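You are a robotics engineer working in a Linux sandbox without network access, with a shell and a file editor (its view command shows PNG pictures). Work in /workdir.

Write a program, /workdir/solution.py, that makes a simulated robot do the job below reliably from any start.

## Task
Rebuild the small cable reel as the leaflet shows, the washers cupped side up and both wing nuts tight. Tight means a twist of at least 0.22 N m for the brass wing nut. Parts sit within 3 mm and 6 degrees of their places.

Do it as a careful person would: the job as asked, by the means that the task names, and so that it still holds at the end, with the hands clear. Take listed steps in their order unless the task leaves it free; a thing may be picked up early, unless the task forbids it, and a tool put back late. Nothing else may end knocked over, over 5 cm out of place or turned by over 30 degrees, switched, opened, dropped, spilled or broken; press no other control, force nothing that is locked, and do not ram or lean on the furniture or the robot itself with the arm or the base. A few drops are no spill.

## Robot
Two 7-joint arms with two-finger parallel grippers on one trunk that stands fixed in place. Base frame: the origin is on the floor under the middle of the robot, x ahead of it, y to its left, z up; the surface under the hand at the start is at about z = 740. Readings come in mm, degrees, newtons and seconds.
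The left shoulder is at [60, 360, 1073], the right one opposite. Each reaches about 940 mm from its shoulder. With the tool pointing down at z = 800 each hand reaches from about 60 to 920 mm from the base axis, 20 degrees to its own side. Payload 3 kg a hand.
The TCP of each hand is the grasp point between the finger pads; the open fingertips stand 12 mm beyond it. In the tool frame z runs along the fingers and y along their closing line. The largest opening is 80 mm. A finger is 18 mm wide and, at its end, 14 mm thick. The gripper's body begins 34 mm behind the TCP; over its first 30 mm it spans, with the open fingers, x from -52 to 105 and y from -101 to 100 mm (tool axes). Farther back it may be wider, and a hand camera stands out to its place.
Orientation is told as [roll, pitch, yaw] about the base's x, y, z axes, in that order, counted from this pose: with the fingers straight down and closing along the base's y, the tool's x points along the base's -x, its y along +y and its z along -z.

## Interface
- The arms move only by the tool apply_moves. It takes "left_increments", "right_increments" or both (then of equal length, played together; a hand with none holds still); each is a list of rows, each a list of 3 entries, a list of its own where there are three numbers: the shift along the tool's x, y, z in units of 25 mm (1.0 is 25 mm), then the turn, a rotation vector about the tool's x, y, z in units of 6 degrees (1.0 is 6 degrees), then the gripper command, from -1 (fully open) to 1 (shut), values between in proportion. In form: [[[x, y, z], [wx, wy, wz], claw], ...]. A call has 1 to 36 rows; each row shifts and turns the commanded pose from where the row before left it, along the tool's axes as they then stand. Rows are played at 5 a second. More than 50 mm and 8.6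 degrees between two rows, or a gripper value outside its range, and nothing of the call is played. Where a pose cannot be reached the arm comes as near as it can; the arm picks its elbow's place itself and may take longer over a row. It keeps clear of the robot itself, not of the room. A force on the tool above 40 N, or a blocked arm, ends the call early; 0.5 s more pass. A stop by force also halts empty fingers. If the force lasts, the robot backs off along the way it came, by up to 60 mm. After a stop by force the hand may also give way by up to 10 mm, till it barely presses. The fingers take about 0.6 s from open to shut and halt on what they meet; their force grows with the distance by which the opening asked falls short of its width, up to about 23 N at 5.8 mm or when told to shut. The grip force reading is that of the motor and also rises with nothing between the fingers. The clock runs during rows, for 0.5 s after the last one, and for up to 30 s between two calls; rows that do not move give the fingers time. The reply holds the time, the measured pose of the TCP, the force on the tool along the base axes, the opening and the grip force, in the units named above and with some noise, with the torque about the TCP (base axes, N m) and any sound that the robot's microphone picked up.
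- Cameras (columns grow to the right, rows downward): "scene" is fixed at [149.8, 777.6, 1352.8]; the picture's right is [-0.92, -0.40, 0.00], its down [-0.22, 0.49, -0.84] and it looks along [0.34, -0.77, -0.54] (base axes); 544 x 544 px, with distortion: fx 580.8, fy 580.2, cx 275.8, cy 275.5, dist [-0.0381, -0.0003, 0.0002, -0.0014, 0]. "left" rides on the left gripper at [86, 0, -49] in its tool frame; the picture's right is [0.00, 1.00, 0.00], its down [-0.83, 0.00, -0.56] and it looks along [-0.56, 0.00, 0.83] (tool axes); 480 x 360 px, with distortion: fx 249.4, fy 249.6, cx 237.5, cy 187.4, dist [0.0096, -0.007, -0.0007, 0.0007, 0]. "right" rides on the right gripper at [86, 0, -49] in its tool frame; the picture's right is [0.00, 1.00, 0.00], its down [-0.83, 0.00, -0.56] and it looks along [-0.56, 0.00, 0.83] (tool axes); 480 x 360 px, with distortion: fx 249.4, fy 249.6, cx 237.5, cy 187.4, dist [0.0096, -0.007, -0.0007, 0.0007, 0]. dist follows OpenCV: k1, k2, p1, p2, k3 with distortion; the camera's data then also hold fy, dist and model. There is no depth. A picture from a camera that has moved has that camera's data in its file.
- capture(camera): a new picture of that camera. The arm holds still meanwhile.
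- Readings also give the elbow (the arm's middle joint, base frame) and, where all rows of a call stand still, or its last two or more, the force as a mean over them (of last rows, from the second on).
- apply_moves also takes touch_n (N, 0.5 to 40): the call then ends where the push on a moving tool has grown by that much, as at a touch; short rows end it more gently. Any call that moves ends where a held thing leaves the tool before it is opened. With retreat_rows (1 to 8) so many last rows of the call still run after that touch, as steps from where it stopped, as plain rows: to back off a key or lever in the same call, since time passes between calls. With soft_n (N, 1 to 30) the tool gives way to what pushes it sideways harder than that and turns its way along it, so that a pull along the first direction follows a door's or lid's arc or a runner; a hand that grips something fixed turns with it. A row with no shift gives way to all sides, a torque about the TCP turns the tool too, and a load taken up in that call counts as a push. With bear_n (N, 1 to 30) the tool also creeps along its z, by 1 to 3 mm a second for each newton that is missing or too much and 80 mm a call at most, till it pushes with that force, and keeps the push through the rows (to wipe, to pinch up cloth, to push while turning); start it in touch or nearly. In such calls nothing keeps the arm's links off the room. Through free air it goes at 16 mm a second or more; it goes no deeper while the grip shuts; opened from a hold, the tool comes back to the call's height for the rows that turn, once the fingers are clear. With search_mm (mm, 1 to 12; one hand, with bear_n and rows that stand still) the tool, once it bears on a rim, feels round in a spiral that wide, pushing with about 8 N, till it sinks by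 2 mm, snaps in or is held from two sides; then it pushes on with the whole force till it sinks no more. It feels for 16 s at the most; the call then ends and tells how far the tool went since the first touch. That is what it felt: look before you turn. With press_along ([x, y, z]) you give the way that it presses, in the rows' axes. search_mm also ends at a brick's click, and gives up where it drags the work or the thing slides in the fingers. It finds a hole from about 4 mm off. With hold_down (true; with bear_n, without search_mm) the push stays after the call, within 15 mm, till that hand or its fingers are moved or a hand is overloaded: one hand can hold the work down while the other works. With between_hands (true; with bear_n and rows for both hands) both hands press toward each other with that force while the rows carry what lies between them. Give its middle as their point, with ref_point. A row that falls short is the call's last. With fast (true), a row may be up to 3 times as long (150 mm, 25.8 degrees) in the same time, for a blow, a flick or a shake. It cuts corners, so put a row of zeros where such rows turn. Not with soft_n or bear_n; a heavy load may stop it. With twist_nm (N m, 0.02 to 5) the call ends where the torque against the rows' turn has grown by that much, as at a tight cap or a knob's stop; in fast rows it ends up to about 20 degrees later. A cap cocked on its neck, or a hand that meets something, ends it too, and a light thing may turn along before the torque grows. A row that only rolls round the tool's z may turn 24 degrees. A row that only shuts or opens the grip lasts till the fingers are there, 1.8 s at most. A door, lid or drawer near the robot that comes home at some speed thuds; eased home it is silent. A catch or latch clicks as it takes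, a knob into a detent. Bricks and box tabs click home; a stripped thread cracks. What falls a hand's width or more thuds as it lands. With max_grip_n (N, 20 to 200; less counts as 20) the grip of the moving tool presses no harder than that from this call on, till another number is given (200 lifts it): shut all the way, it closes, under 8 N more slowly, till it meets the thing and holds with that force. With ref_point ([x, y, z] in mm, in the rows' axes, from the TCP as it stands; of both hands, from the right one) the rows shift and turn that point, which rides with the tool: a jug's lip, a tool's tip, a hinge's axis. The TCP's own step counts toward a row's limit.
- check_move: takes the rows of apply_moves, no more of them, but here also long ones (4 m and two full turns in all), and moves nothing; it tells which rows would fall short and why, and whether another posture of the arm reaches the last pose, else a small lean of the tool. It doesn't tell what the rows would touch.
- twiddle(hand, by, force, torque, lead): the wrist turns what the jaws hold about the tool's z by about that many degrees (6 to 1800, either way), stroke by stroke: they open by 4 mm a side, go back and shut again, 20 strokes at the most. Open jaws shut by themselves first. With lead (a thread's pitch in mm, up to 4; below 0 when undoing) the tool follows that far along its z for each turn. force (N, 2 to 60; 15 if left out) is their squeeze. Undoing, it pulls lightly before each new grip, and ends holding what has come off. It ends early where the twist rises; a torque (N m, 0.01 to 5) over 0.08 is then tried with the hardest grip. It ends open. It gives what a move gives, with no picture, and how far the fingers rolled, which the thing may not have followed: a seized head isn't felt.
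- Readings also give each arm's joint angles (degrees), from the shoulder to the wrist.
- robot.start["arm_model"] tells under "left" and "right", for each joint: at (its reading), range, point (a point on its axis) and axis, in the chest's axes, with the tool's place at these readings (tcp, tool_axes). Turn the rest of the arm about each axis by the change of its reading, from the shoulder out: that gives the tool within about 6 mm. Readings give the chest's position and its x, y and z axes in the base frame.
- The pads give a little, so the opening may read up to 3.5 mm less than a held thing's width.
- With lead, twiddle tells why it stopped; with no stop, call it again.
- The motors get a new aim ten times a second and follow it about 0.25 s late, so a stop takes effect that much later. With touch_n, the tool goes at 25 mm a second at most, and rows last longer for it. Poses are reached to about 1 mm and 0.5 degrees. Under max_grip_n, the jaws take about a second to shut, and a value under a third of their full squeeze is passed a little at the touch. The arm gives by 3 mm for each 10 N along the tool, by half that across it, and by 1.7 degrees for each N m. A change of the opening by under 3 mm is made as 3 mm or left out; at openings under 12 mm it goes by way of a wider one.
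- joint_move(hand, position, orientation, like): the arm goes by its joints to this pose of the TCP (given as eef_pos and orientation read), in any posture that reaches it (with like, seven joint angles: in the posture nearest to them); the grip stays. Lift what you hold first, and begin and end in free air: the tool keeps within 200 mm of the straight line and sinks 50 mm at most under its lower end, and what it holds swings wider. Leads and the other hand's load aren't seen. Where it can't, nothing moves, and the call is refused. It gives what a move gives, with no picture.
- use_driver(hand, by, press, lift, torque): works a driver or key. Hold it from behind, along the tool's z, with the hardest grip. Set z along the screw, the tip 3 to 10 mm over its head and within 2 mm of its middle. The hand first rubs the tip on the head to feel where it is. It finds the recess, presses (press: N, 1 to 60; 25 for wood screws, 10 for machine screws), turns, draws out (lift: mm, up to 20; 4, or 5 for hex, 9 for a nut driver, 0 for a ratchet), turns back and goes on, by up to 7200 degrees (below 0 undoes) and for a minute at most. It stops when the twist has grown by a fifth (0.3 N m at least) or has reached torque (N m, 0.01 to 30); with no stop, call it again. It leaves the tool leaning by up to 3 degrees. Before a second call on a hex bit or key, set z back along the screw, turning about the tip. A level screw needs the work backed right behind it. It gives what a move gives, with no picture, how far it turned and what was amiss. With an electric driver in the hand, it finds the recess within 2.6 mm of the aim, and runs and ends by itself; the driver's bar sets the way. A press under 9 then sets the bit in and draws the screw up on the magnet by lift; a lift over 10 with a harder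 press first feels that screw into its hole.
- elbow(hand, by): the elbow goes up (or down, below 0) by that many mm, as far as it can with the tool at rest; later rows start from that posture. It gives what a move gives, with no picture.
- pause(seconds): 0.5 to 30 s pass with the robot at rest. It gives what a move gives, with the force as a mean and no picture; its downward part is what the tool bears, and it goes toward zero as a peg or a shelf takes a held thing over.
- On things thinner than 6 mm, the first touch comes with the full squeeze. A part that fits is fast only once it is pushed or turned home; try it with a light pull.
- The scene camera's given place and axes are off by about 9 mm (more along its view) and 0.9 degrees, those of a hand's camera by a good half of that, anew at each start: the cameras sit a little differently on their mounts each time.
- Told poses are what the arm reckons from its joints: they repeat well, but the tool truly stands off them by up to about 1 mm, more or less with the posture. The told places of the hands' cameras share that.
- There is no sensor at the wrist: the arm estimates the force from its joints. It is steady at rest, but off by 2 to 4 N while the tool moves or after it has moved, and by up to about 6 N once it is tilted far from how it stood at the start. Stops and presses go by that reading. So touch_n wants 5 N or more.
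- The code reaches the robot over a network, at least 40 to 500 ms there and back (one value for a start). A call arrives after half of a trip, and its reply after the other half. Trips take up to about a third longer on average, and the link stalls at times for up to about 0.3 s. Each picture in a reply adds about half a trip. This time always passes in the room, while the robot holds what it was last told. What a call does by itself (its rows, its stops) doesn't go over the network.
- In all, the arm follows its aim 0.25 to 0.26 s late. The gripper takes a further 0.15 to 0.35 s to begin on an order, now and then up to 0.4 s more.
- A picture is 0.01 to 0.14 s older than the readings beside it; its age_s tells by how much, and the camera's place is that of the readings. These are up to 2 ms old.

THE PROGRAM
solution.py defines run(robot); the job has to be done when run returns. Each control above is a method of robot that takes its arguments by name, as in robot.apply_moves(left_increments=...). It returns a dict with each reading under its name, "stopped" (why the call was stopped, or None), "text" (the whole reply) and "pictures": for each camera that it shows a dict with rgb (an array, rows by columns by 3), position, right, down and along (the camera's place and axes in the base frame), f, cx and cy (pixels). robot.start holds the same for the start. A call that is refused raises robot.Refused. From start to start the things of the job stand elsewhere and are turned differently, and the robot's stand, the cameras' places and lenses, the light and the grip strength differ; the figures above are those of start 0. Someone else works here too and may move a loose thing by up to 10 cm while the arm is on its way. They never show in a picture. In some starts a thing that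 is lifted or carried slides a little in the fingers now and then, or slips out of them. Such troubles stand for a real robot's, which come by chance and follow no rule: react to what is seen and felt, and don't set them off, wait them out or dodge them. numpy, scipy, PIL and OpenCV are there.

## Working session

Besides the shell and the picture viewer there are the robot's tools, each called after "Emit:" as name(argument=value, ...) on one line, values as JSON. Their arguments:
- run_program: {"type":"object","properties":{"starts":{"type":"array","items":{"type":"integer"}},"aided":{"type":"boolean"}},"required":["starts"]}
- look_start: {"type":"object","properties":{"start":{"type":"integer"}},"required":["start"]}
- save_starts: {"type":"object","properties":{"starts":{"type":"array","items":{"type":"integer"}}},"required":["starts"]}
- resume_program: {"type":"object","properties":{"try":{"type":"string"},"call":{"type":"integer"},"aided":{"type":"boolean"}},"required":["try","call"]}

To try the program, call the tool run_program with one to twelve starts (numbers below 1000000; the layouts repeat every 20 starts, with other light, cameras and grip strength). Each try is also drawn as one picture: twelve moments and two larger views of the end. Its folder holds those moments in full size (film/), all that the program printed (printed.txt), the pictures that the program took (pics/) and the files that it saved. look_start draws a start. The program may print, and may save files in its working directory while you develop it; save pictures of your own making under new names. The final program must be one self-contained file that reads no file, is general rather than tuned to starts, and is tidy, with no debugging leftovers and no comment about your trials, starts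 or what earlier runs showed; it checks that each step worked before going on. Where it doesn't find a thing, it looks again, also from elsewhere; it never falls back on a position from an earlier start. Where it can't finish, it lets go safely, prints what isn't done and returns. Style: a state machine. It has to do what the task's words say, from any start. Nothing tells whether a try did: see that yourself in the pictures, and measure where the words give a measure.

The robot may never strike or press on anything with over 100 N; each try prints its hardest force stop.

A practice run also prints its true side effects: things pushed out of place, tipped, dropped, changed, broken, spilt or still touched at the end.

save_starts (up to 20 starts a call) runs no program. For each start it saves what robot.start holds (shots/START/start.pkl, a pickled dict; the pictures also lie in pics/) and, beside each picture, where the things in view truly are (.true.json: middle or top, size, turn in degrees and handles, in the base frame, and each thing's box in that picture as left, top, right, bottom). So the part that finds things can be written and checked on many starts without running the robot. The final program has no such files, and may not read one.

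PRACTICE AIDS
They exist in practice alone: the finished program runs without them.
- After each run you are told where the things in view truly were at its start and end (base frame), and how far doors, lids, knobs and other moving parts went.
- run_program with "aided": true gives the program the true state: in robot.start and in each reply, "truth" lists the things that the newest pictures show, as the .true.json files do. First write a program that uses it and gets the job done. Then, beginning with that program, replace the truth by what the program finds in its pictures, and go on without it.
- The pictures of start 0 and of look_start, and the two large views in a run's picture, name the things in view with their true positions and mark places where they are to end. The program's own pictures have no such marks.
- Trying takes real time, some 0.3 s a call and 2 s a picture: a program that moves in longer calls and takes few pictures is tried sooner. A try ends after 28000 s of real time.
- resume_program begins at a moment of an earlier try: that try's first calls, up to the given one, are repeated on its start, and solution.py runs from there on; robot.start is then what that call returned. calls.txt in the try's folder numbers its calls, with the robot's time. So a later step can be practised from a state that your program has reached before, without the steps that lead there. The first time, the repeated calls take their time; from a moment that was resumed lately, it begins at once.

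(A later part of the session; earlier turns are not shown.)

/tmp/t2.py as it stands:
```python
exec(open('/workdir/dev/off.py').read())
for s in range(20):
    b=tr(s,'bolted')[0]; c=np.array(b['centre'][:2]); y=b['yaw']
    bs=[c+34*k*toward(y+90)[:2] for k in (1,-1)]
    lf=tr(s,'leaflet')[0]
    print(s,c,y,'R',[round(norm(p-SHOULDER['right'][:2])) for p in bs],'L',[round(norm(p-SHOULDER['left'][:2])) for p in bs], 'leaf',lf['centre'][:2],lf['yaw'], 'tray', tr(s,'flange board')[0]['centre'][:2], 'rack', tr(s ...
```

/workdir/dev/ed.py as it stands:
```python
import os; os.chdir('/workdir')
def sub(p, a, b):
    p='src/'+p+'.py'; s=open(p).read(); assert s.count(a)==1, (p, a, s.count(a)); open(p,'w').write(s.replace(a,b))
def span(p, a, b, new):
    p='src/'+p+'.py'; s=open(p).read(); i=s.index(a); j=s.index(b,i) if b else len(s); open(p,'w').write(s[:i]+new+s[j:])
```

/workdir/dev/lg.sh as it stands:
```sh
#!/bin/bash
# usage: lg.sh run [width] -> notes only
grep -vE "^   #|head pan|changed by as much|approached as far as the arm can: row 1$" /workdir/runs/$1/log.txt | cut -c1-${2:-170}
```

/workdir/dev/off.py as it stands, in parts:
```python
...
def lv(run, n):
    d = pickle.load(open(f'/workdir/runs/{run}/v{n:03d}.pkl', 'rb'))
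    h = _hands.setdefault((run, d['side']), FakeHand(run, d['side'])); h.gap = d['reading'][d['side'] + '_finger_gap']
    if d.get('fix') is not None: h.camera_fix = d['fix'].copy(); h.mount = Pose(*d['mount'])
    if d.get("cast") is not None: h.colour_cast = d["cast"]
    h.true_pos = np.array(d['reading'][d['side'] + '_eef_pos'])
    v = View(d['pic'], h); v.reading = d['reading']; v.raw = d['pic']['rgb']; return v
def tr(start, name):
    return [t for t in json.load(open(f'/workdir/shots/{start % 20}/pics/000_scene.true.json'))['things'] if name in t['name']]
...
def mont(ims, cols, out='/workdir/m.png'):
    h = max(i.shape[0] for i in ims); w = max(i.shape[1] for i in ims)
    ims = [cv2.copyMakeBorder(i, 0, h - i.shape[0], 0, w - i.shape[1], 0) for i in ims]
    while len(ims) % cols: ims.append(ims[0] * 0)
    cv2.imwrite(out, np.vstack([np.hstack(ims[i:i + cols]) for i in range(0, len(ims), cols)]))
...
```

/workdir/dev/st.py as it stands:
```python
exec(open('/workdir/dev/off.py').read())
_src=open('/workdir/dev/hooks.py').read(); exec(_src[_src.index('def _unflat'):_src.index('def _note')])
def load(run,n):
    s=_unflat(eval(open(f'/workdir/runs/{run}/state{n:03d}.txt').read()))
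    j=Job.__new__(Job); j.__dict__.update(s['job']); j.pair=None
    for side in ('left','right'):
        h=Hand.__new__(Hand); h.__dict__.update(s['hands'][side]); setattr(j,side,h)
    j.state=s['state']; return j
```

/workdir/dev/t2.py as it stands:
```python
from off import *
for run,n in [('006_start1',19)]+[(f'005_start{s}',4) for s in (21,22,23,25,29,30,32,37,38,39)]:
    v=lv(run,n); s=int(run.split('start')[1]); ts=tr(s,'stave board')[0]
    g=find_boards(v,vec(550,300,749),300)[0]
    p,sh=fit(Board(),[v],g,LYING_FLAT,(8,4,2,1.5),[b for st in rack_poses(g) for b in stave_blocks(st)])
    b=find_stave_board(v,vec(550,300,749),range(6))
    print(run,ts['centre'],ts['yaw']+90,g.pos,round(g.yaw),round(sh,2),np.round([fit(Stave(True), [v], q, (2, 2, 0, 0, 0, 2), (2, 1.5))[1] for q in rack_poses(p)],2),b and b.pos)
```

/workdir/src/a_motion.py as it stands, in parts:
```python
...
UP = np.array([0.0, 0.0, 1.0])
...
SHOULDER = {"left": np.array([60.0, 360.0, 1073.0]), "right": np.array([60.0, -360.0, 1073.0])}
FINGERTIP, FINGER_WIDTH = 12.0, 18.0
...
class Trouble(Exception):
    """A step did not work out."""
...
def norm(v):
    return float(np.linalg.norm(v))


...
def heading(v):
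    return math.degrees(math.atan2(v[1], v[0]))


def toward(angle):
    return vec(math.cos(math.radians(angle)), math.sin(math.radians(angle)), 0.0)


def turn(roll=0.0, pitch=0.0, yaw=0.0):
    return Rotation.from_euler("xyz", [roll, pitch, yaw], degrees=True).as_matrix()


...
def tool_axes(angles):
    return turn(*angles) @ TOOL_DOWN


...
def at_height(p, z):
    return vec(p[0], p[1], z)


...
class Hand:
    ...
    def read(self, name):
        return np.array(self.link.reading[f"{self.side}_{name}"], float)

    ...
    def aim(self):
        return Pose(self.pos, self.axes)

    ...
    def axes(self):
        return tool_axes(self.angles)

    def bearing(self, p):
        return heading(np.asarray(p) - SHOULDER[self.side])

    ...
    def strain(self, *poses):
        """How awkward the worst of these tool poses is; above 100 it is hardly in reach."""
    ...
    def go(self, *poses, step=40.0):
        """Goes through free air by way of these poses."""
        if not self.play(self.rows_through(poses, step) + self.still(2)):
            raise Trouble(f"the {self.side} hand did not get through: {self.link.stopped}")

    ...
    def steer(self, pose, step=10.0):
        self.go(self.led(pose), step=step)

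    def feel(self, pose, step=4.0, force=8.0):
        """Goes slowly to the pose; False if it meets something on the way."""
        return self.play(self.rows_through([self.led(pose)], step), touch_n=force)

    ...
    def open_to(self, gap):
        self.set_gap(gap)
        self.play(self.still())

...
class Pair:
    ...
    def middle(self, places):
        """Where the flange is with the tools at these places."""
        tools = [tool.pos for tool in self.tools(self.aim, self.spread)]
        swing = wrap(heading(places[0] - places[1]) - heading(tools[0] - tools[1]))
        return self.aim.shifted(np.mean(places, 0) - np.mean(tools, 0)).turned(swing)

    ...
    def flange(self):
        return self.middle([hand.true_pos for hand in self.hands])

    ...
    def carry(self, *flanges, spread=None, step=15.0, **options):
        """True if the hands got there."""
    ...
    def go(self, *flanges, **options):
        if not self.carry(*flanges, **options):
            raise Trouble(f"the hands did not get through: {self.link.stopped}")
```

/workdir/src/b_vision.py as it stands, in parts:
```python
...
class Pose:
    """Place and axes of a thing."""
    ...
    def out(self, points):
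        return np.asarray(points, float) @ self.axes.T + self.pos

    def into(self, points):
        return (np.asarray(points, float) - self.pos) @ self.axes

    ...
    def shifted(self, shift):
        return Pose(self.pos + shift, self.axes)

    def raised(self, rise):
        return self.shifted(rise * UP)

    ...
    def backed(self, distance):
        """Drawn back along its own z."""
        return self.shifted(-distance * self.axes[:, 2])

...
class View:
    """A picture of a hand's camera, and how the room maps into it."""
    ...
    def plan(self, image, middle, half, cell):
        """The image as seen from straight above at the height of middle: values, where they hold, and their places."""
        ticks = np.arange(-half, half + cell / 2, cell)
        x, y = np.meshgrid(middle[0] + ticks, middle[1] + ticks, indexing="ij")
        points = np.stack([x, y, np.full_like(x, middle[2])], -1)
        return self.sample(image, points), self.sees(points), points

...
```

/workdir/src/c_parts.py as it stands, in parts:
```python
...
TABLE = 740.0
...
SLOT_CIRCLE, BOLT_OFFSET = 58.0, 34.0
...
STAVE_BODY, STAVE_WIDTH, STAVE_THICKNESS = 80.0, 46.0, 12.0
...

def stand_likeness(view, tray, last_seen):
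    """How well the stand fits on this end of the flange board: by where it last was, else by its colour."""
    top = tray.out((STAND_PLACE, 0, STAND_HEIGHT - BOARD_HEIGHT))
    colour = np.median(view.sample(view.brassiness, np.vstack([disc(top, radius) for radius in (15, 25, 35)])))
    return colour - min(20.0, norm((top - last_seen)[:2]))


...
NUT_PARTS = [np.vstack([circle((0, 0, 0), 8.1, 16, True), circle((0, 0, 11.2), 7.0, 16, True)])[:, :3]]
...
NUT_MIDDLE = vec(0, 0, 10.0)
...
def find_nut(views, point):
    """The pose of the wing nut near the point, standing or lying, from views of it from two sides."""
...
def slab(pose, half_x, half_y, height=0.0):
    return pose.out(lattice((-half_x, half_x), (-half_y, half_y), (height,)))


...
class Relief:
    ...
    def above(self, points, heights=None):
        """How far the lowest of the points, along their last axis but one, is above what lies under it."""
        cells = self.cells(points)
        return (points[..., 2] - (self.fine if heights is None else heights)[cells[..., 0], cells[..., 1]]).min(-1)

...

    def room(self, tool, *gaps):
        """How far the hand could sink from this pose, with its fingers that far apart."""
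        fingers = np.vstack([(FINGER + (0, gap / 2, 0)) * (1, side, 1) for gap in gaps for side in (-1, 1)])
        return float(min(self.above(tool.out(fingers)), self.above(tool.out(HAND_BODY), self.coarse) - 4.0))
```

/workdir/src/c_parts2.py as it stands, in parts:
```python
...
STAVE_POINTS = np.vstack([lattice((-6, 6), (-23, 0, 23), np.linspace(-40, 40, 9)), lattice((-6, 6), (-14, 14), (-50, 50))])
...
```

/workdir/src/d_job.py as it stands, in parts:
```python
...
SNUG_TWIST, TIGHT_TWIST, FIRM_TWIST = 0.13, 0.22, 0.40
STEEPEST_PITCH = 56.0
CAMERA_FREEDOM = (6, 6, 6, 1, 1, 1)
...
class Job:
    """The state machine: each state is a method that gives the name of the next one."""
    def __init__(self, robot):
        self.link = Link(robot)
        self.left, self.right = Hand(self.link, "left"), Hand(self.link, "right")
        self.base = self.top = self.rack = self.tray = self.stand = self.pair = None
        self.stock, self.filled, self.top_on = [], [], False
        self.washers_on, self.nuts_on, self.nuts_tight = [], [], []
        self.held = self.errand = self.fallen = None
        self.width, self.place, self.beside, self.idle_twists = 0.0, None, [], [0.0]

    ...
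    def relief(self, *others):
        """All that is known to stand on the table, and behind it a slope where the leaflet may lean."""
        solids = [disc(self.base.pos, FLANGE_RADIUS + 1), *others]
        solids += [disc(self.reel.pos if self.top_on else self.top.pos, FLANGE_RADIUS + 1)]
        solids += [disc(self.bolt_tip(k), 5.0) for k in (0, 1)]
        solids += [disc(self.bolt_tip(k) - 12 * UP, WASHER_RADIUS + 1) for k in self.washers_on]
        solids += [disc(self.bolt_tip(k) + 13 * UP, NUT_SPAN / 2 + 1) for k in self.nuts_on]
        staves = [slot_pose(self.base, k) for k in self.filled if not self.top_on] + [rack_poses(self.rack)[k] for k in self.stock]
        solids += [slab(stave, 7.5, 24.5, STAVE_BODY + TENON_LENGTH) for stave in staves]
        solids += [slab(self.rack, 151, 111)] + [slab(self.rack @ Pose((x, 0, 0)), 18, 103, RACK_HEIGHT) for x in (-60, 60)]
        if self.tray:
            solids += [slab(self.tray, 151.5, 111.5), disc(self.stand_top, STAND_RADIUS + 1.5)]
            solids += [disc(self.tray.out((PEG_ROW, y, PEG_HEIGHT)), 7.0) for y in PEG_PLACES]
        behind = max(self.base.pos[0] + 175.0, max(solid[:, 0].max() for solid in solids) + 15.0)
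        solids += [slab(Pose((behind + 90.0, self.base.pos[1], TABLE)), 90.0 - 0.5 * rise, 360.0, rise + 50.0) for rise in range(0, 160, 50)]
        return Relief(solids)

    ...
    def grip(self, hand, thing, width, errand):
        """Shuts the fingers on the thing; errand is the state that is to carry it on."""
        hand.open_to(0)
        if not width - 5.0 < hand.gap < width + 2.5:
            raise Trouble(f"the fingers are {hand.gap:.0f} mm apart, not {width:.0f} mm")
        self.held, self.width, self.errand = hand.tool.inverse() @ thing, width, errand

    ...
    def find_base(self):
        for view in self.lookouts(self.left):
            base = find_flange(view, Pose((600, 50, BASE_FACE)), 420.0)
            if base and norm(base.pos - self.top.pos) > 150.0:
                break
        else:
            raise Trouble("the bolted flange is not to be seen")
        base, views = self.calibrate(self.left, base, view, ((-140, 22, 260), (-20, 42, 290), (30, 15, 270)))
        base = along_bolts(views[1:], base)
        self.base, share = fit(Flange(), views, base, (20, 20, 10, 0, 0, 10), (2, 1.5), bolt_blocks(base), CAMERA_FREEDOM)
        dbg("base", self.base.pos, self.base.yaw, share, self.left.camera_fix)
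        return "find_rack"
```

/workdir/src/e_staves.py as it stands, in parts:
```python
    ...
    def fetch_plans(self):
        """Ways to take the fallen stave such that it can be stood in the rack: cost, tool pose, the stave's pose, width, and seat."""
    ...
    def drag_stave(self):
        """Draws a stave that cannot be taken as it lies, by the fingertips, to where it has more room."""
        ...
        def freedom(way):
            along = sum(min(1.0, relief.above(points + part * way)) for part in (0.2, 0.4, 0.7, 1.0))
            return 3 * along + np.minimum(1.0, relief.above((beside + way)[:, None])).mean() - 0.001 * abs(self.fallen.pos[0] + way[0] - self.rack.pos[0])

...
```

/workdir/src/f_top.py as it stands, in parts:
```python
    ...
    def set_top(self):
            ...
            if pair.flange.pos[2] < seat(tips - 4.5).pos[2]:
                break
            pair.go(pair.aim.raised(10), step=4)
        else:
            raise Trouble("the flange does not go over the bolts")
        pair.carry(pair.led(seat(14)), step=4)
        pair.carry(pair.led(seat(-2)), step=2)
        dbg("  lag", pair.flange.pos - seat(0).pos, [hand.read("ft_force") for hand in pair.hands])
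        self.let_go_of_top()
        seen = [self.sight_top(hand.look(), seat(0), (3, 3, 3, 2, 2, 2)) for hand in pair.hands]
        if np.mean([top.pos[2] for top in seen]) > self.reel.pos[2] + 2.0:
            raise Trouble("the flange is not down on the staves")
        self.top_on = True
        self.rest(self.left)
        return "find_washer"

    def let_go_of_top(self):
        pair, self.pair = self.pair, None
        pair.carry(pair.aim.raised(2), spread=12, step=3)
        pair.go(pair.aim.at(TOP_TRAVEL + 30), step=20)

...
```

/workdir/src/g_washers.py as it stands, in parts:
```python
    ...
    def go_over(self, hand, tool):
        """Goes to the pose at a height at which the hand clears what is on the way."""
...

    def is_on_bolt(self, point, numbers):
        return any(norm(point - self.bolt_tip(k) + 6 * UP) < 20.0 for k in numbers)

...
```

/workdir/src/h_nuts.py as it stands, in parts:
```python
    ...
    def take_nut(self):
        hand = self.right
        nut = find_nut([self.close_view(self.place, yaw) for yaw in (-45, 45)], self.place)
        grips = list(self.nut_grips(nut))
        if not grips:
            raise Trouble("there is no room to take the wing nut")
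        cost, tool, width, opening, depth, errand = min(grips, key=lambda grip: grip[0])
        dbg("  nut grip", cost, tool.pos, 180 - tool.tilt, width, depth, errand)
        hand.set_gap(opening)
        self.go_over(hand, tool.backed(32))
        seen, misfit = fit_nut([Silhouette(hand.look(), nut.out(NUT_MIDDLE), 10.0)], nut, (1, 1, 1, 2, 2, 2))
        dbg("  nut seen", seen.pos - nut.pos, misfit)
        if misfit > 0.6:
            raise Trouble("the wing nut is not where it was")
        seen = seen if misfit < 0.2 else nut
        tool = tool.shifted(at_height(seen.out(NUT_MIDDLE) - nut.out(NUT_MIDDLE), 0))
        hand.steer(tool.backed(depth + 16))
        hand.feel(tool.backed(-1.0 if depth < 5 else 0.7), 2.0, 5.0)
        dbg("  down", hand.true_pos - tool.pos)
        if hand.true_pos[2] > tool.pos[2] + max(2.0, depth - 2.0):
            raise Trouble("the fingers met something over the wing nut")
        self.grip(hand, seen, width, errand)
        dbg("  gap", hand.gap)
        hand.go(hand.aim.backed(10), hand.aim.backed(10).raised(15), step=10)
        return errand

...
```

```bash
cd /workdir && sed -i "s/lf=tr(s,'leaflet')\[0\]/lf=(tr(s,'leaflet') or [dict(centre=[0,0],yaw=0)])[0]/; s/tr(s,'flange board')\[0\]\['centre'\]\[:2\]/[t['centre'][:2] for t in tr(s,'flange board')]/; s/tr(s,'stave board')\[0\]\['centre'\]\[:2\]/[t['centre'][:2] for t in tr(s,'stave board')]/" /tmp/t2.py && python3 /tmp/t2.py | tr -d '[]' | sed 's/\.0//g'; cat src/e_staves.py src/c_parts2.py
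```

```text
0 456.  15. 45 R 546, 547 L 491, 559 leaf 741, 78 -93 tray 432, -260 rack 455, 300
1 568.  23. -95 R 662, 611 L 640, 580 leaf 854, -38 -91 tray 554, -240 rack 549, 319
2 451.  83. -68 R 621, 561 L 498, 462 leaf 770, 56 -88 tray 498, -193 rack 490, 384
3 615.  16. -177 R 653, 689 L 673, 634 leaf 0, 0 0 tray 634, -261 rack 654, 299
4 661.  43. -59 R 758, 690 L 698, 663 leaf 0, 0 0 tray 614, -267 rack 633, 330
5 429. -28. -24 R 528, 466 L 523, 549 leaf 745, -95 -93 tray 438, -324 rack 467, 282
6 463. -34. 68 R 503, 536 L 532, 595 leaf 788, 3 -89 tray 482, -310 rack 511, 246
7 465.  36. -150 R 559, 576 L 550, 487 leaf 744, 85 -91 tray 466, -264 rack 443, 330
8 460.  69. -46 R 621, 553 L 502, 490 leaf 798, 111 -85 tray 469, -201 rack 484, 355
9 430.  15. 177 R 502, 553 L 528, 485 leaf 738, 150 -95 tray 425, -272 rack 436, 320
10 745.  25. -67 R 820, 752 L 785, 741 leaf 0, 0 0 tray 732, -260 rack 734, 324
11 506. 104. 116 R 612, 676 L 496, 534 leaf 0, 0 0 tray 502, -194 rack 483, 379
12 425.  27. 19 R 549, 517 L 465, 524 leaf 806, -10 -85 tray 519, -257 rack 500, 304
13 541.  10. -174 R 590, 625 L 618, 573 leaf 820, -41 -86 tray 533, -240 rack 561, 317
14 620.  -7. -171 R 649, 676 L 693, 647 leaf 0, 0 0 tray 625, -259 rack 623, 254
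15 454. -19. 108 R 490, 553 L 532, 564 leaf 755, -31 -91 tray 461, -297 rack 424, 258
16 385. -83. -62 R 460, 394 L 555, 546 leaf 733, -8 -91 tray 465, -350 rack 444, 219
17 502. 104. 116 R 609, 673 L 493, 531 leaf 801, 108 -87 tray 486, -187 rack 501, 385
18 483. -88. 31 R 505, 503 L 583, 649 leaf 756, 10 -96 tray 431, -364 rack 422, 200
19 598. -18. -18 R 664, 612 L 648, 668 leaf 886, -46 -90 tray 592, -344 rack 610, 285

    # ------------------------------------------------------------ staves

    def find_rack(self):
        self.left.set_gap(80)
        for x, y in ([self.rack.pos[:2]] if self.rack else []) + RACK_LOOKOUTS:
            middle = vec(x, y, self.base.pos[2] - BASE_HEIGHT + BOARD_HEIGHT)
            view = self.left.look_at(middle, 400, 0, 20)
            rack = find_board(view, middle, 300.0)
            if rack and norm(rack.pos - middle) > 90.0:
                view = self.left.look_at(rack.pos, 400, 0, 20)
                rack = find_board(view, rack.pos, 300.0)
            if rack and rack.pos[1] > self.base.pos[1]:
                self.rack = rack
                self.stock = [k for k, place in enumerate(rack_poses(rack)) if is_taken(view, place)]
                dbg("rack", self.rack.pos, self.rack.yaw, self.stock, self.filled)
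                return "take_stave" if len(self.stock) + len(self.filled) >= 6 else "find_stave"
        raise Trouble("the stave board is not to be seen")

    def check_staves(self):
        self.back_off(self.left)
        view = self.locate_reel(self.left)
        if self.held:
            errand, self.errand = self.errand, "rack_stave"
            return errand
        self.filled = [k for k in range(6) if is_taken(view, slot_pose(self.base, k), bolt_blocks(self.base))]
        dbg("  filled", self.filled)
        return "take_top" if len(self.filled) == 6 else "find_rack"

    @property
    def next_slot(self):
        return slot_pose(self.base, min(set(range(6)) - set(self.filled)))

    def reel_blocks(self):
        return bolt_blocks(self.base) + [b for k in self.filled for b in stave_blocks(slot_pose(self.base, k))]

    def plan_stave(self, stave):
        """The stave's pose, turned as suits best, and the tool's pose on it."""
        plans = []
        for yaw, bother in ((180, 0), (0, 12)):
            for pitch in (0, -8, 8, -15, 15):
                place = (0, 0, STAVE_BODY + 15.0) if pitch else (4.5, 0, STAVE_BODY)
                grip = Pose(place, tool_axes((0, pitch, yaw)))
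                for turned in (stave, stave.turned(180)):
                    ends = [end @ grip for end in (turned, self.next_slot)]
                    cost = bother + 1.5 * abs(pitch) + sum(self.left.strain(end, end.raised(STAVE_LIFT)) for end in ends)
                    plans.append((cost + 0.03 * abs(wrap((turned @ grip).yaw - 180)), turned, grip))
        return min(plans, key=lambda plan: plan[0])[1:]

    def take_stave(self):
        hand, places = self.left, rack_poses(self.rack)
        number = min(self.stock, key=lambda k: norm(places[k].pos - self.base.pos))
        stave, grip = self.plan_stave(places[number])
        width = TENON_WIDTH if grip.pos[2] > STAVE_BODY + 5 else STAVE_WIDTH
        hand.set_gap(width + 9)
        hand.travel((stave @ grip).raised(50), CLEAR_HEIGHT)
        others = [b for k in self.stock if k != number for b in stave_blocks(places[k])]
        seen, share = fit(Stave(True), [hand.look()], stave, (3, 3, 0.7, 0, 0, 0.5), (8, 4, 2, 1.5), others)
        dbg("  stave seen", stave.into(seen.pos), round(wrap(seen.yaw - stave.yaw), 2), round(share, 2))
        if share < 0.45:
            raise Trouble("the stave is not where it was")
        hand.steer((seen @ grip).raised(26))
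        if not hand.feel(seen @ grip, 5.0):
            raise Trouble("the fingers met something beside the stave")
        self.grip(hand, seen, width, "set_stave")
        self.stock.remove(number)
        hand.go(hand.aim.raised(16), step=8)
        return "set_stave"

    def sight_base(self, view):
        model = Flange([k for k in range(6) if k not in self.filled])
        base, share = fit(model, [view], self.base, (6, 6, 0.5, 0, 0, 4), (5, 3, 2, 1.5), self.reel_blocks() + stave_blocks(view.tool @ self.held))
        dbg("  base seen", base.pos - self.base.pos, round(base.yaw - self.base.yaw, 2), round(share, 2))
        if share < 0.5:
            raise Trouble("the reel is not where it was")
        self.base = base

    def set_stave(self):
        hand, number = self.left, min(set(range(6)) - set(self.filled))

        def seat(rise):
            return self.next_slot.raised(rise) @ self.held.inverse()

        hand.travel(seat(STAVE_LIFT), seat(STAVE_LIFT).pos[2])
        for rise in (TENON_LENGTH + 16, TENON_LENGTH + 9):
            view = hand.look()
            self.sight_base(view)
            self.sight_held(view, Stave(False), (0.5, 0.5, 2, 0.2, 0.3, 0.2), 0.3, self.reel_blocks())
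            hand.go(seat(0).at(hand.pos[2]), seat(rise), step=25)
        self.slip_over(hand, seat, TENON_LENGTH + 7.0, TENON_LENGTH - 3.0, -4.0, 10.0)
        dbg("  short", hand.true_pos[2] - seat(0).pos[2])
        self.release(hand, 8.0)
        hand.go(hand.aim.raised(60), step=20)
        seen, share = fit(Stave(True), [hand.look()], self.next_slot, (2, 2, 3, 2, 2, 3), (4, 2, 1.5))
        dbg("  placed seen", self.next_slot.into(seen.pos), rotvec_of(self.next_slot.axes.T @ seen.axes), round(share, 2))
        if share < 0.4 or norm(seen.pos - self.next_slot.pos) > 4.0:
            raise Trouble("the stave does not stand in its slot")
        self.filled.append(number)
        return "take_stave" if self.stock and len(self.filled) < 6 else "check_staves"

    # ------------------------------------------------------------ a stave that has fallen

    def standing_blocks(self):
        return self.reel_blocks() + [b for k in self.stock for b in stave_blocks(rack_poses(self.rack)[k])]

    def views_around(self, point, distance):
        hand = self.left
        stations = ((hand.steep_yaw(point), 8), (hand.bearing(point) - 80, 25), (hand.bearing(point) + 10, 25))
        return [hand.look_at(point, distance, yaw, slant, max(hand.pos[2], CLEAR_HEIGHT)) for yaw, slant in stations]

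    def find_stave(self):
        relief, blocks = self.relief(), self.standing_blocks()
        for part in (0.5, 1.3, -0.3):
            middle = at_height(self.base.pos + part * (self.rack.pos - self.base.pos), BOARD_FACE)
            views = self.views_around(middle, 420)
            for postures in (RESTING, LEANING):
                guesses = [(*fit_loose_stave(views, [guess], blocks), score) for guess, score in stave_guesses(views, relief, middle, 290.0, postures, blocks)]
                for stave, share, score in sorted(guesses, key=lambda guess: -guess[1] - guess[2])[:2]:
                    dbg("  fallen?", stave.pos, stave.tilt, share, score)
                    if share + score > 0.72:
                        self.fallen, share = fit_loose_stave(self.views_around(stave.pos, 250), settled(stave), blocks)
                        dbg("  fallen", self.fallen.pos, self.fallen.tilt, share, relief.above(self.fallen.out(STAVE_POINTS)))
                        if share > 0.55:
                            return "fetch_stave"
        if self.stock:
            return "take_stave"
        raise Trouble("a stave is missing")

    def rack_plans(self, held, width, relief):
        """Ways to stand the stave in the rack with the hand on it like this: cost, the slot's number, and the stave's pose there."""
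        for number, flip in itertools.product(set(range(6)) - set(self.stock), (0, 180)):
            seat = rack_poses(self.rack)[number].turned(flip)
            tool = seat @ held.inverse()
            if relief.room(tool, width, width + 14) > 3.0 and tool.backed(WRIST_BEHIND).pos[0] < self.rack.pos[0] + 120.0:
                yield self.left.strain(tool, tool.at(TURNING_HEIGHT)) + 0.2 * (180 - tool.tilt), number, seat

    def fetch_plans(self):
        """Ways to take the fallen stave such that it can be stood in the rack: cost, tool pose, the stave's pose, width, and seat."""
        relief = self.relief()
        for flip, side, pitch, place in itertools.product((0, 180), range(0, 360, 90), range(-68, 69, 4), (28.0, 14.0)):
            stave = Pose(self.fallen.pos, self.fallen.axes @ turn(roll=flip))
            tips = stave @ Pose((0, 0, place), tool_axes((0, pitch, side)))
            width, lean = STAVE_THICKNESS if side % 180 else STAVE_WIDTH, 180 - tips.tilt
            depth = next((d for d in (3, 1.5, 0, -1.5) if lean < 42 and relief.room(tips.backed(FINGERTIP - d), width, width + 10) > 0.5), None)
            if depth is not None:
                tool, stave = tips.backed(FINGERTIP - depth), stave @ STAVE_MIDDLE.inverse()
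                for cost, _, seat in self.rack_plans(tool.inverse() @ stave, width, relief):
                    yield cost + self.left.strain(tool) + 0.3 * lean - 3 * depth - 0.2 * place + 5 * (side % 180 > 0), tool, stave, width, seat

    def fetch_stave(self):
        hand = self.left
        for _, tool, stave, width, seat in sorted(self.fetch_plans(), key=lambda plan: plan[0])[:24:2]:
            put = seat @ stave.inverse() @ tool
            if hand.reaches(hand.drawn_in(tool.at(TURNING_HEIGHT)), tool, *(hand.drawn_in(pose.at(TURNING_HEIGHT)) for pose in (tool, put)), put):
                break
        else:
            return "take_stave" if self.stock and norm(self.fallen.pos - self.base.pos) > FLANGE_RADIUS + 30.0 else "drag_stave"
        dbg("  fetch", _, tool.pos, hand.angles_for(tool), width, put.pos, hand.angles_for(put))
        hand.set_gap(width + 10)
        hand.travel(tool.raised(40), TURNING_HEIGHT)
        hand.steer(tool.raised(30))
        hand.feel(tool, 3.0, 6.0)
        dbg("  down", hand.true_pos - tool.pos)
        if hand.true_pos[2] > tool.pos[2] + 6.0:
            raise Trouble("the fingers met something beside the stave")
        self.grip(hand, stave, width, "rack_stave")
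        hand.go(hand.aim.raised(30), step=10)
        return "rack_stave"

    def rack_stave(self):
        hand = self.left
        for _, number, place in sorted(self.rack_plans(self.held, self.width, self.relief()), key=lambda plan: plan[0]):
            put = place @ self.held.inverse()
            if hand.reaches(hand.aim.at(TURNING_HEIGHT), hand.drawn_in(put.at(TURNING_HEIGHT)), put):
                break
        else:
            raise Trouble("the stave cannot be stood in the rack")
        hand.travel(put.raised(TENON_LENGTH + 22), TURNING_HEIGHT)
        view = hand.look()
        guesses = [(view.tool @ self.held @ STAVE_MIDDLE).shifted(slide * way) for slide, way in ((0, UP), (-5, UP), (5, view.tool.axes[:, 2]))]
        seen, share = best_fit(LooseStave(2.0), [view], guesses, (2, 2, 2, 2, 2, 2), (8, 4, 2, 1.5))
        dbg("  held seen", guesses[0].into(seen.pos), rotvec_of(guesses[0].axes.T @ seen.axes), share)
        if share > 0.45:
            self.held = view.tool.inverse() @ seen @ STAVE_MIDDLE.inverse()
        self.slip_over(hand, lambda rise: place.raised(rise) @ self.held.inverse(), TENON_LENGTH + 7.0, TENON_LENGTH - 5.0, -1.0, 8.0, 2.0)
        self.release(hand, 14.0)
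        hand.go(hand.aim.raised(40), step=10)
        hand.go(hand.drawn_in(hand.aim.at(TURNING_HEIGHT)))
        return "find_rack"

    def drag_stave(self):
        """Draws a stave that cannot be taken as it lies, by the fingertips, to where it has more room."""
        hand, relief = self.left, self.relief()
        points = self.fallen.out(STAVE_POINTS)
        beside = np.vstack([points + 22.0 * toward(angle) for angle in range(0, 360, 45)])

        def freedom(way):
            along = sum(min(1.0, relief.above(points + part * way)) for part in (0.2, 0.4, 0.7, 1.0))
            return 3 * along + np.minimum(1.0, relief.above((beside + way)[:, None])).mean() - 0.001 * abs(self.fallen.pos[0] + way[0] - self.rack.pos[0])

        way = max((45.0 * toward(angle) for angle in range(0, 360, 15)), key=freedom)
        spot = at_height(self.fallen.pos, self.fallen.pos[2] + (STAVE_HALVES / np.maximum(np.abs(self.fallen.axes[2]), 1e-3)).min() + FINGERTIP)
        tools = [Pose(spot, tool_axes((0, 0, hand.easy_yaw(spot) + yaw))) for yaw in range(-120, 121, 20)]
        tool = max(tools, key=lambda tool: min(5.0, *(relief.room(tool.shifted(part * way), 0.0) for part in (0, 0.5, 1))) - 0.1 * hand.strain(tool))
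        dbg("  drag", way, tool.pos, relief.room(tool, 0.0))
        hand.set_gap(0)
        hand.travel(tool.raised(max(20.0, 10.0 - relief.room(tool, 0.0))), TURNING_HEIGHT)
        hand.feel(tool.raised(-10), 3.0, 6.0)
        hand.go(Pose(hand.true_pos - 3.0 * UP, tool.axes))
        hand.feel(hand.tool.shifted(way), 5.0, 15.0)
        return "check_staves"


# ---------------------------------------------------------------- a stave that has fallen

STAVE_HALVES = vec(STAVE_THICKNESS, STAVE_WIDTH, STAVE_BODY) / 2
STAVE_MIDDLE = Pose((0, 0, STAVE_BODY / 2))
STAVE_POINTS = np.vstack([lattice((-6, 6), (-23, 0, 23), np.linspace(-40, 40, 9)), lattice((-6, 6), (-14, 14), (-50, 50))])
RESTING = [turn(), turn(pitch=90), turn(roll=90)]
LEANING = [turn(pitch=pitch) for pitch in (-68, -45, -22, 22, 45, 68)]


class LooseStave(Model):
    """Origin in the middle. Each piece of an edge comes with the normals of the two faces that meet there."""
    either_way = True

    def __init__(self, spacing):
        x, y, z = np.eye(3)
        half, wide, narrow, end = STAVE_THICKNESS / 2, STAVE_WIDTH / 2, TENON_WIDTH / 2, STAVE_BODY / 2 + TENON_LENGTH - 1.0
        pieces = []
        for i, j, k in itertools.product((-1, 1), repeat=3):
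            shoulder = vec(i * half, j * wide, k * STAVE_BODY / 2)
            neck, tip = vec(i * half, j * narrow, shoulder[2]), vec(i * half, j * narrow, k * end)
            for a, b, one, other in ((shoulder, shoulder * (1, 1, 0), i * x, j * y), (shoulder, neck, i * x, k * z), (neck, tip, i * x, j * y),
                                     (tip, tip * (1, 0, 1), i * x, k * z), (shoulder, shoulder * (0, 1, 1), j * y, k * z)):
                count = max(1, round(norm(b - a) / spacing))
                pieces += [np.r_[a + (n + 0.5) / count * (b - a), np.abs(b - a) / norm(b - a), one, other] for n in range(count)]
        self.pieces = np.array(pieces)

    def facing(self, eyes):
        """For each eye and piece, how many of its two faces show."""
        points = self.pieces[:, :3]
        return sum((eyes @ normals.T > (points * normals).sum(1)).astype(np.int8) for normals in (self.pieces[:, 6:9], self.pieces[:, 9:]))

    def outline(self, eye):
        pieces = self.pieces[self.facing(eye) > 0]
        return np.c_[pieces[:, :6], pieces[:, 6:9] + pieces[:, 9:]]


class EdgeMap:
    """How much more of an edge a view shows at each pixel, and in each direction, than round about."""
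    DIRECTIONS = 12

    def __init__(self, view):
        self.view, self.brown = view, view.brown
        down, right = np.gradient(view.log.mean(2))
        layers = []
        for angle in np.arange(self.DIRECTIONS) * 180.0 / self.DIRECTIONS:
            c, s, _ = toward(angle)
            edge = np.clip((np.abs(c * down - s * right) - np.abs(c * right + s * down)) / 0.05, 0, 1).astype(np.float32)
            edge = cv2.GaussianBlur(cv2.dilate(edge, np.ones((3, 3))), (0, 0), 1.0)
            layers.append(edge - cv2.blur(edge, (31, 31)))
        self.layers = np.array(layers)

    def likeness(self, model, middles, axes):
        """How well a stave with these axes, at each of these places, explains the view."""
        view = self.view
        centres = view.project(middles)
        steps = np.stack([view.project(middles + axis) - centres for axis in axes.T], 1)
        pixels = np.round(view.project(middles[:, None] + model.pieces[:, :3] @ axes.T)).astype(int).clip(0, np.subtract(self.brown.shape[::-1], 1))
        layers = np.round(np.arctan2(steps[..., 1], steps[..., 0]) / np.pi * self.DIRECTIONS).astype(int) % self.DIRECTIONS
        which = model.pieces[:, 3:6].argmax(1)
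        weights = (model.facing((view.camera.pos - middles) @ axes) > 0) * np.linalg.norm(steps, axis=2)[:, which]
        edges = (self.layers[layers[:, which], pixels[..., 1], pixels[..., 0]] * weights).sum(1) / weights.sum(1)
        inside = view.sample(self.brown, middles[:, None] + lattice((0,), (-14, 14), (-30, 0, 30)) @ axes.T).mean(1)
        return edges - 0.3 * (1.0 - inside)


def stave_guesses(views, relief, middle, half, postures, blocks):
    """Likely poses of a stave that rests on the relief in one of these postures, the best first."""
    model, maps, cell = LooseStave(13.0), [EdgeMap(view) for view in views], 6.0
    x, y = cell_grid(half, cell)
    places = np.stack([middle[0] + x, middle[1] + y, 0 * x], -1).reshape(-1, 3)
    best, poses = np.zeros(len(places)), np.zeros((len(places), 4, 3))
    for posture in postures:
        for yaw in range(0, 180, 9):
            axes = turn(yaw=yaw) @ posture
            middles = places - relief.above(places[:, None] + STAVE_POINTS @ axes.T)[:, None] * UP
            if yaw == 0:
                shown = np.array([view.sees(middles, blocks) for view in views])
                browns = np.array([view.sample(edges.brown, middles) for view, edges in zip(views, maps)])
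                tried = np.flatnonzero((shown * browns).sum(0) > 1.2)
            scores = np.array([edges.likeness(model, middles[tried], axes) for edges in maps])
            scores = (scores * shown[:, tried]).sum(0) / np.sqrt(len(views) * shown[:, tried].sum(0))
            better = tried[scores > best[tried]]
            best[better] = scores[scores > best[tried]]
            poses[better, 0], poses[better, 1:] = middles[better], axes
    poses = poses.reshape(*x.shape, 4, 3)
    return [(Pose(poses[i, j, 0], poses[i, j, 1:]), best.reshape(x.shape)[i, j]) for i, j in peaks(best.reshape(x.shape), 8, 3)]


def fit_loose_stave(views, guesses, blocks):
    return best_fit(LooseStave(3.0), views, guesses, (8, 8, 8, 12, 12, 12), (6, 4, 3, 2, 1.5), blocks)


def settled(stave):
    """The stave's pose, and others near it in which it lies level."""
    upward = max((sign * axis for axis in stave.axes.T for sign in (-1, 1)), key=lambda axis: axis[2])
    level = Pose(stave.pos, spin(np.degrees(np.cross(upward, UP))) @ stave.axes)
    return [stave, stave.raised(-5), level, level.raised(-5), level.raised(-10)]
```

```bash
cd /workdir && dev/lg.sh 042_start8 150 | awk '/TROUBLE/{c++} c>=1' | grep -E "TROUBLE|NEW|fallen |drag|fetch|STATE (find_stave|drag)" | head -40; dev/lg.sh 042_start3 150 | grep -E "TROUBLE"
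```

```text
TROUBLE set_stave the left hand did not get through: stopped in row 7 (left hand): the held thing left the tool; the commanded pose is now the measure
   NEW 111 reel stave [575. 311. 763.] -178.0 90
STATE find_stave after call 113
  fallen [575.74 311.15 762.23] 89.83 0.76 -0.52
STATE fetch_stave after call 125
STATE drag_stave after call 125
  drag [43.47 11.65  0.  ] [575.74 311.15 780.63] 7.6
   NEW 134 reel stave [588. 313. 755.] 142.0 90
STATE find_stave after call 137
  fallen [588.37 313.5  754.71] 89.62 0.82 -0.7
STATE fetch_stave after call 150
STATE drag_stave after call 150
  drag [ 11.65 -43.47   0.  ] [588.37 313.5  772.71] 11.68
   NEW 159 reel stave [600. 270. 755.] 116.0 90
STATE find_stave after call 162
  fallen [600.64 271.34 754.6 ] 90.74 0.76 -1.12
STATE fetch_stave after call 174
STATE drag_stave after call 174
  drag [ -0. -45.   0.] [600.64 271.34 772.6 ] 11.57
   NEW 183 reel stave [602. 234. 753.] 92.0 98
STATE find_stave after call 186
  fallen [602.28 234.99 752.78] 82.28 0.76 -0.25
STATE fetch_stave after call 199
STATE drag_stave after call 199
  drag [ -0. -45.   0.] [602.28 234.99 770.84] 9.81
   NEW 208 reel stave [603. 207. 751.] 92.0 96
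STATE find_stave after call 211
  fallen [602.63 208.86 751.68] 84.66 0.68 -0.42
STATE fetch_stave after call 223
STATE drag_stave after call 223
  drag [ -0. -45.   0.] [602.63 208.86 769.71] 9.71
   NEW 232 reel stave [603. 198. 746.] -88.0 90
STATE find_stave after call 235
  fallen [363.84 191.12 734.62] 90.54 0.55 -21.14
  fallen [602.98 198.7  745.65] 90.39 0.74 -10.26
STATE fetch_stave after call 254
STATE drag_stave after call 254
  drag [ -0. -45.   0.] [602.98 198.7  763.66] 3.66
   NEW 263 reel stave [605. 159. 746.] -30.0 90
STATE find_stave after call 265
TROUBLE run_down the reel has slipped
TROUBLE take_nut the brass thing does not look like a wing nut
TROUBLE take_nut the brass thing does not look like a wing nut
TROUBLE take_nut the brass thing does not look like a wing nut
TROUBLE take_nut the brass thing does not look like a wing nut
TROUBLE take_nut the brass thing does not look like a wing nut
TROUBLE take_nut the brass thing does not look like a wing nut
```

```bash
cd /workdir && cat > /tmp/t3.py <<'EOF'
exec(open('/workdir/dev/st.py').read())
for n in (125,150,174,199,223,254):
    j=load('042_start8',n); 
    base_relief=Job.relief
    res=[]
    for extra in (0,60):
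        def relief(self,*o,extra=extra):
            src=None
            return base_relief(self,*o, slab(Pose((self.base.pos[0]+160+extra,2000,TABLE)),1,1))
        Job.relief=relief
        r=j.relief(); picks=0
        for flip, side, pitch, place in itertools.product((0, 180), range(0, 360, 90), range(-68, 69, 4), (28.0, 14.0)):
            stave = Pose(j.fallen.pos, j.fallen.axes @ turn(roll=flip))
            tips = stave @ Pose((0, 0, place), tool_axes((0, pitch, side)))
            width, lean = STAVE_THICKNESS if side % 180 else STAVE_WIDTH, 180 - tips.tilt
            depth = next((d for d in (3, 1.5, 0, -1.5) if lean < 42 and r.room(tips.backed(FINGERTIP - d), width, width + 10) > 0.5), None)
            picks+=depth is not None
        plans=sorted(j.fetch_plans(),key=lambda p:p[0])
        res.append((picks,len(plans),[round(p[0]) for p in plans[:3]]))
        Job.relief=base_relief
    print(n,j.fallen.pos,j.fallen.axes[:,2],j.stock,j.filled,res)
print(j.rack.pos,j.rack.yaw,j.base.pos)
EOF
python3 /tmp/t3.py
```

```text
125 [575.74 311.15 762.23] [-0.04  1.    0.  ] [] [0, 1, 2, 3, 4] [(0, 0, []), (0, 0, [])]
150 [588.37 313.5  754.71] [-0.04  1.    0.01] [] [0, 1, 2, 3, 4] [(0, 0, []), (0, 0, [])]
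174 [600.64 271.34 754.6 ] [-0.02  1.   -0.01] [] [0, 1, 2, 3, 4] [(0, 0, []), (0, 0, [])]
199 [602.28 234.99 752.78] [-0.03  0.99  0.13] [] [0, 1, 2, 3, 4] [(0, 0, []), (0, 0, [])]
223 [602.63 208.86 751.68] [-0.03  1.    0.09] [] [0, 1, 2, 3, 4] [(0, 0, []), (0, 0, [])]
254 [602.98 198.7  745.65] [-0.04  1.   -0.01] [] [0, 1, 2, 3, 4] [(0, 0, []), (0, 0, [])]
[484.06 354.77 749.03] 2.3011422184001615 [461.16  70.23 757.03]
```

```bash
cd /workdir && cat > /tmp/t4.py <<'EOF'
exec(open('/workdir/dev/st.py').read())
ims=[]; done=set()
for run in sorted(glob.glob('/workdir/runs/0[34]*_start*'))[::-1]:
    run=run.split('/')[-1]; s=int(run.split('start')[1])%20
    if s in done or not os.path.exists(f'/workdir/runs/{run}/log.txt'): continue
    L=open(f'/workdir/runs/{run}/log.txt').read()
    m=re.search(r'STATE find_rack after call (\d+)',L); c=re.search(r'#(\d+) capture left',L)
    if not m or not c or 'STATE find_base' not in L: continue
    done.add(s); j=load(run,int(m.group(1))); v=lv(run,int(c.group(1))); v.hand.camera_fix=j.left.camera_fix; v.hand.colour_cast=j.left.colour_cast; v=View(pickle.load(open(f'/workdir/runs/{run}/v{int(c.group(1)):03d}.pkl','rb'))['pic'],v.hand)
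    values,valid,points=v.plan(v.greyness,at_height(j.base.pos+(440,0,0),TABLE),300.0,5.0)
    bare=((values<-0.16)&valid).sum(1)>np.maximum(0.88*valid.sum(1),55)
    foot=points[np.argmin(np.r_[bare[:-1],False]),0,0]
    lf=tr(s,'leaflet'); print(s,run,round(j.base.pos[0]),round(foot-j.base.pos[0]),lf and (round(lf[0]['centre'][0]-foot),lf[0]['yaw']))
    if len(ims)<8: ims.append(cv2.resize((np.dstack([v.plan(v.rgb[...,c],at_height(j.base.pos+(440,0,0),TABLE),300.0,2.0)[0] for c in (2,1,0)])).astype(np.uint8)[::-1,::-1],(240,240)))
mont(ims,4)
EOF
python3 /tmp/t4.py
```

```text
8 042_start8 461 235 (102, -85.0)
3 042_start3 615 140 []
16 042_start16 385 250 (98, -91.0)
13 042_start13 542 170 (108, -86.0)
10 042_start10 744 190 []
0 042_start0 456 185 (100, -93.0)
9 041_start9 429 205 (104, -95.0)
14 041_start14 620 140 []
```

View /workdir/m.png

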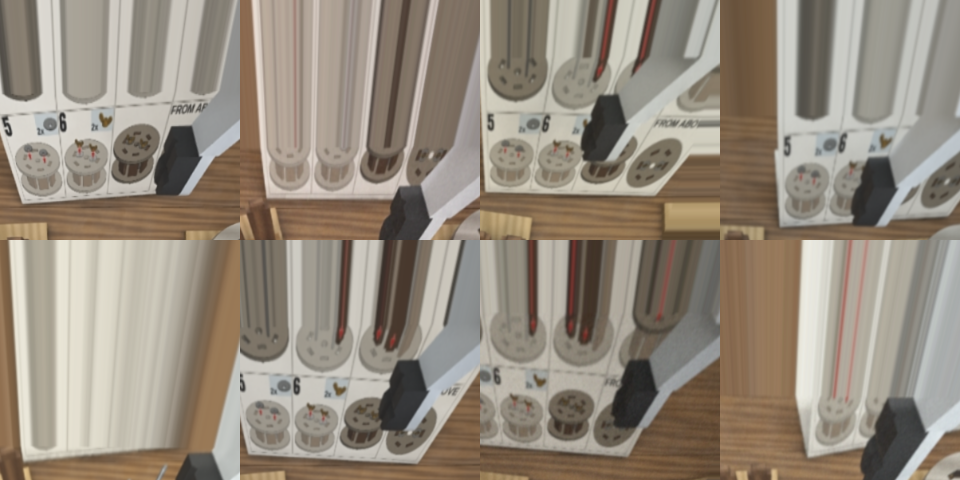

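```bash
cd /workdir && cat > /tmp/e3.py <<'EOF'
exec(open('/workdir/dev/ed.py').read())
sub('c_parts', 'def stand_likeness', '''def bare_until(view, start):
    """How far along x the table is seen to be bare, from a line across it through start."""
    greyness, valid, points = view.plan(view.greyness, start + (300, 0, 0), 300.0, 5.0)
    bare = ((greyness < -0.16) & valid).sum(1) > np.maximum(0.88 * valid.sum(1), 45)
    return points[np.argmin(np.r_[bare[:-1], False]), 0, 0]


def stand_likeness''')
sub('d_job', '''        behind = max(self.base.pos[0] + 175.0, max(solid[:, 0].max() for solid in solids) + 15.0)
''', '''        behind = max(self.leaflet_foot, max(solid[:, 0].max() for solid in solids) + 15.0)
''')
sub('d_job', 'self.stand = self.pair = None', 'self.stand = self.pair = self.leaflet_foot = None')
sub('d_job', '''        dbg("base", self.base.pos''', '''        self.leaflet_foot = bare_until(view, at_height(self.base.pos + (175, 0, 0), TABLE))
        dbg("base", self.leaflet_foot - self.base.pos[0], self.base.pos''')
sub('d_job', 'and behind it a slope where the leaflet may lean', 'and behind it a slope where the leaflet leans')
sub('c_parts', '    def room(self, tool, *gaps):', '''    def freedom(self, points, way):
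        """How freely a thing with these points slides that way: 0 if nothing hinders it, else below that."""
        return sum(min(0.0, self.above(points + part * way)) for part in (0.2, 0.4, 0.7, 1.0))

    def room(self, tool, *gaps):''')
span('e_staves', '        points = self.fallen.out(STAVE_POINTS)\n        beside', '        spot = at_height', '''        points = self.fallen.out(STAVE_POINTS)
        grips = [Pose(self.fallen.out((0, 0, place)) + 9 * UP, tool_axes((0, pitch, heading(self.fallen.axes[:, 2])))) for place, pitch in ((-20, -25), (20, 25))]

        def promise(way):
            fall = relief.above(points + way)
            room = max(relief.room(grip.shifted(way - fall * UP), STAVE_WIDTH, STAVE_WIDTH + 10) for grip in grips)
            return 3 * relief.freedom(points + UP, way) + min(2.0, room) - 0.01 * norm(way) - 0.01 * norm((self.fallen.pos + way - self.rack.pos)[:2])

        way = max((length * toward(angle) for length in (35.0, 70.0, 110.0) for angle in range(0, 360, 15)), key=promise)
''')
sub('f_top', '''        self.let_go_of_top()
        seen = [''', '''        self.draw_reel_nearer()
        self.let_go_of_top()
        seen = [''')
sub('f_top', '    def let_go_of_top(self):', '''    def draw_reel_nearer(self):
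        """Slides the reel a little toward the right arm, if that would not get round its bolts."""
        beyond = norm((self.base.pos - SHOULDER["right"])[:2]) + BOLT_OFFSET - SCREWING_REACH
        if beyond > 0:
            before = self.pair.flange.pos
            self.pair.carry(self.pair.aim.shifted(-min(beyond, 35.0) * toward(self.right.bearing(before))), step=4)
            self.base = self.base.shifted(at_height(self.pair.flange.pos - before, 0))

    def let_go_of_top(self):''')
sub('d_job', 'STEEPEST_PITCH = 56.0', 'STEEPEST_PITCH, SCREWING_REACH = 56.0, 770.0')
sub('g_washers', '    def is_on_bolt(', '''    def shove(self, points):
        """Pushes a small part that cannot be taken as it lies, with the shut fingers, to where it has more room."""
        hand, relief = self.right, self.relief(*self.beside)
        middle, (bottom, top) = points.mean(0), np.percentile(points[:, 2], (0, 100))
        plans = []
        for angle, flip in itertools.product(range(0, 360, 10), (0, 180)):
            way = 28.0 * toward(angle)
            behind = FINGER_WIDTH / 2 + 4.0 - ((points - middle) @ toward(angle)).min()
            start = Pose(at_height(middle - behind * toward(angle), top + FINGERTIP), tool_axes((0, 0, angle + flip)))
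            sink = min(top - bottom - 3.0, *(relief.room(start.shifted(part * way), 0.0) - 1.5 for part in np.linspace(0, 1.2, 7)))
            crowding = np.mean([relief.above((middle + way + radius * toward(side))[None]) < middle[2] - bottom - 3.0 for radius in (20, 35) for side in range(0, 360, 20)])
            fall = max(0.0, relief.above((middle + way)[None]) - (middle[2] - bottom))
            cost = -2 * min(sink, 6.0) - 3 * relief.freedom(points + 2 * UP, way) + 30 * crowding + fall + 0.2 * hand.strain(start)
            plans.append((cost, start.raised(-sink), 1.2 * way))
        cost, start, way = min(plans, key=lambda plan: plan[0])
        dbg("  shove", cost, start.pos, start.yaw, way, top + FINGERTIP - start.pos[2])
        hand.open_to(0)
        self.go_over(hand, start.raised(30))
        hand.steer(start.raised(15))
        if hand.feel(start, 3.0, 5.0):
            hand.feel(start.shifted(way), 3.0, 8.0)
            hand.go(hand.aim.shifted(-0.15 * way))
        hand.go(hand.aim.raised(30))
        return "check_small_parts"

    def is_on_bolt(''')
sub('h_nuts', '''            raise Trouble("there is no room to take the wing nut")''', '''            return self.shove(nut.out(np.vstack(NUT_PARTS)))''')
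EOF
python3 /tmp/e3.py && sed -i 's/base.pos+(440,0,0)/base.pos+(475,0,0)/; s/,55)/,45)/' /tmp/t4.py && python3 /tmp/t4.py && cat > /tmp/t5.py <<'EOF'
exec(open('/workdir/dev/st.py').read())
class Stop(Exception): pass
def dbg(*a):
    print(*a)
    if a[0].strip() in ('drag','shove'): raise Stop
for n in (125,150,174,199,223,254):
    j=load('042_start8',n); j.leaflet_foot=696
    print(n,len(list(j.fetch_plans())),end=' ')
    try: j.drag_stave()
    except Stop: pass
for run,n,k in (('042_start16',478,482),('042_start10',296,300)):
    j=load(run,n); j.leaflet_foot=j.base.pos[0]+200
    caps=[int(x) for x in re.findall(r'#(\d+) capture',open(f'/workdir/runs/{run}/log.txt').read()) if n<int(x)<=k]
    nut=find_nut([lv(run,c) for c in caps[:2]],j.place)
    print(j.tray.into(nut.out(NUT_MIDDLE)), j.tray.yaw)
    try: j.shove(nut.out(np.vstack(NUT_PARTS)))
    except Stop: pass
EOF
python3 /tmp/t5.py
```

```text
8 042_start8 461 235 (102, -85.0)
3 042_start3 615 175 []
16 042_start16 385 250 (98, -91.0)
13 042_start13 542 175 (103, -86.0)
10 042_start10 744 190 []
0 042_start0 456 185 (100, -93.0)
9 041_start9 429 205 (104, -95.0)
14 041_start14 620 175 []
125 0   drag [ 28.47 106.25   0.  ] [575.74 311.15 780.63] 7.597400605511211
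150 0   drag [18.12 67.61  0.  ] [588.37 313.5  772.71] 11.678303022959426
174 0   drag [-9.06 33.81  0.  ] [600.64 271.34 772.6 ] 11.56926137224491
199 0   drag [-17.5  -30.31   0.  ] [602.28 234.99 770.84] 9.805012232514855
223 0   drag [-33.81  -9.06   0.  ] [602.63 208.86 769.71] 9.706159825877648
254 0   drag [-33.81  -9.06   0.  ] [602.98 198.7  763.66] 11.657193677080727
  nut found [ 346.27 -444.01  756.25] 87.46851408451086 157.18529124944303 -0.33136591256750436 0.02481432
[-120.7   -90.72    7.25] 1.4211644824687097
  shove 2.170025729467609 [ 373.42 -429.13  777.5 ] -150.0 [-29.1 -16.8   0. ] -1.079889065904922
  nut found [ 710.7  -376.66  747.56] 88.155527415429 -149.7677983270503 -0.27564270105500976 0.030689819
[ -21.59 -116.54   -1.44] 0.2369496483150321
  shove -7.799645841446768 [ 722.73 -346.16  762.5 ] -109.99999999999999 [-11.49 -31.57   0.  ] 4.780762937532472
```

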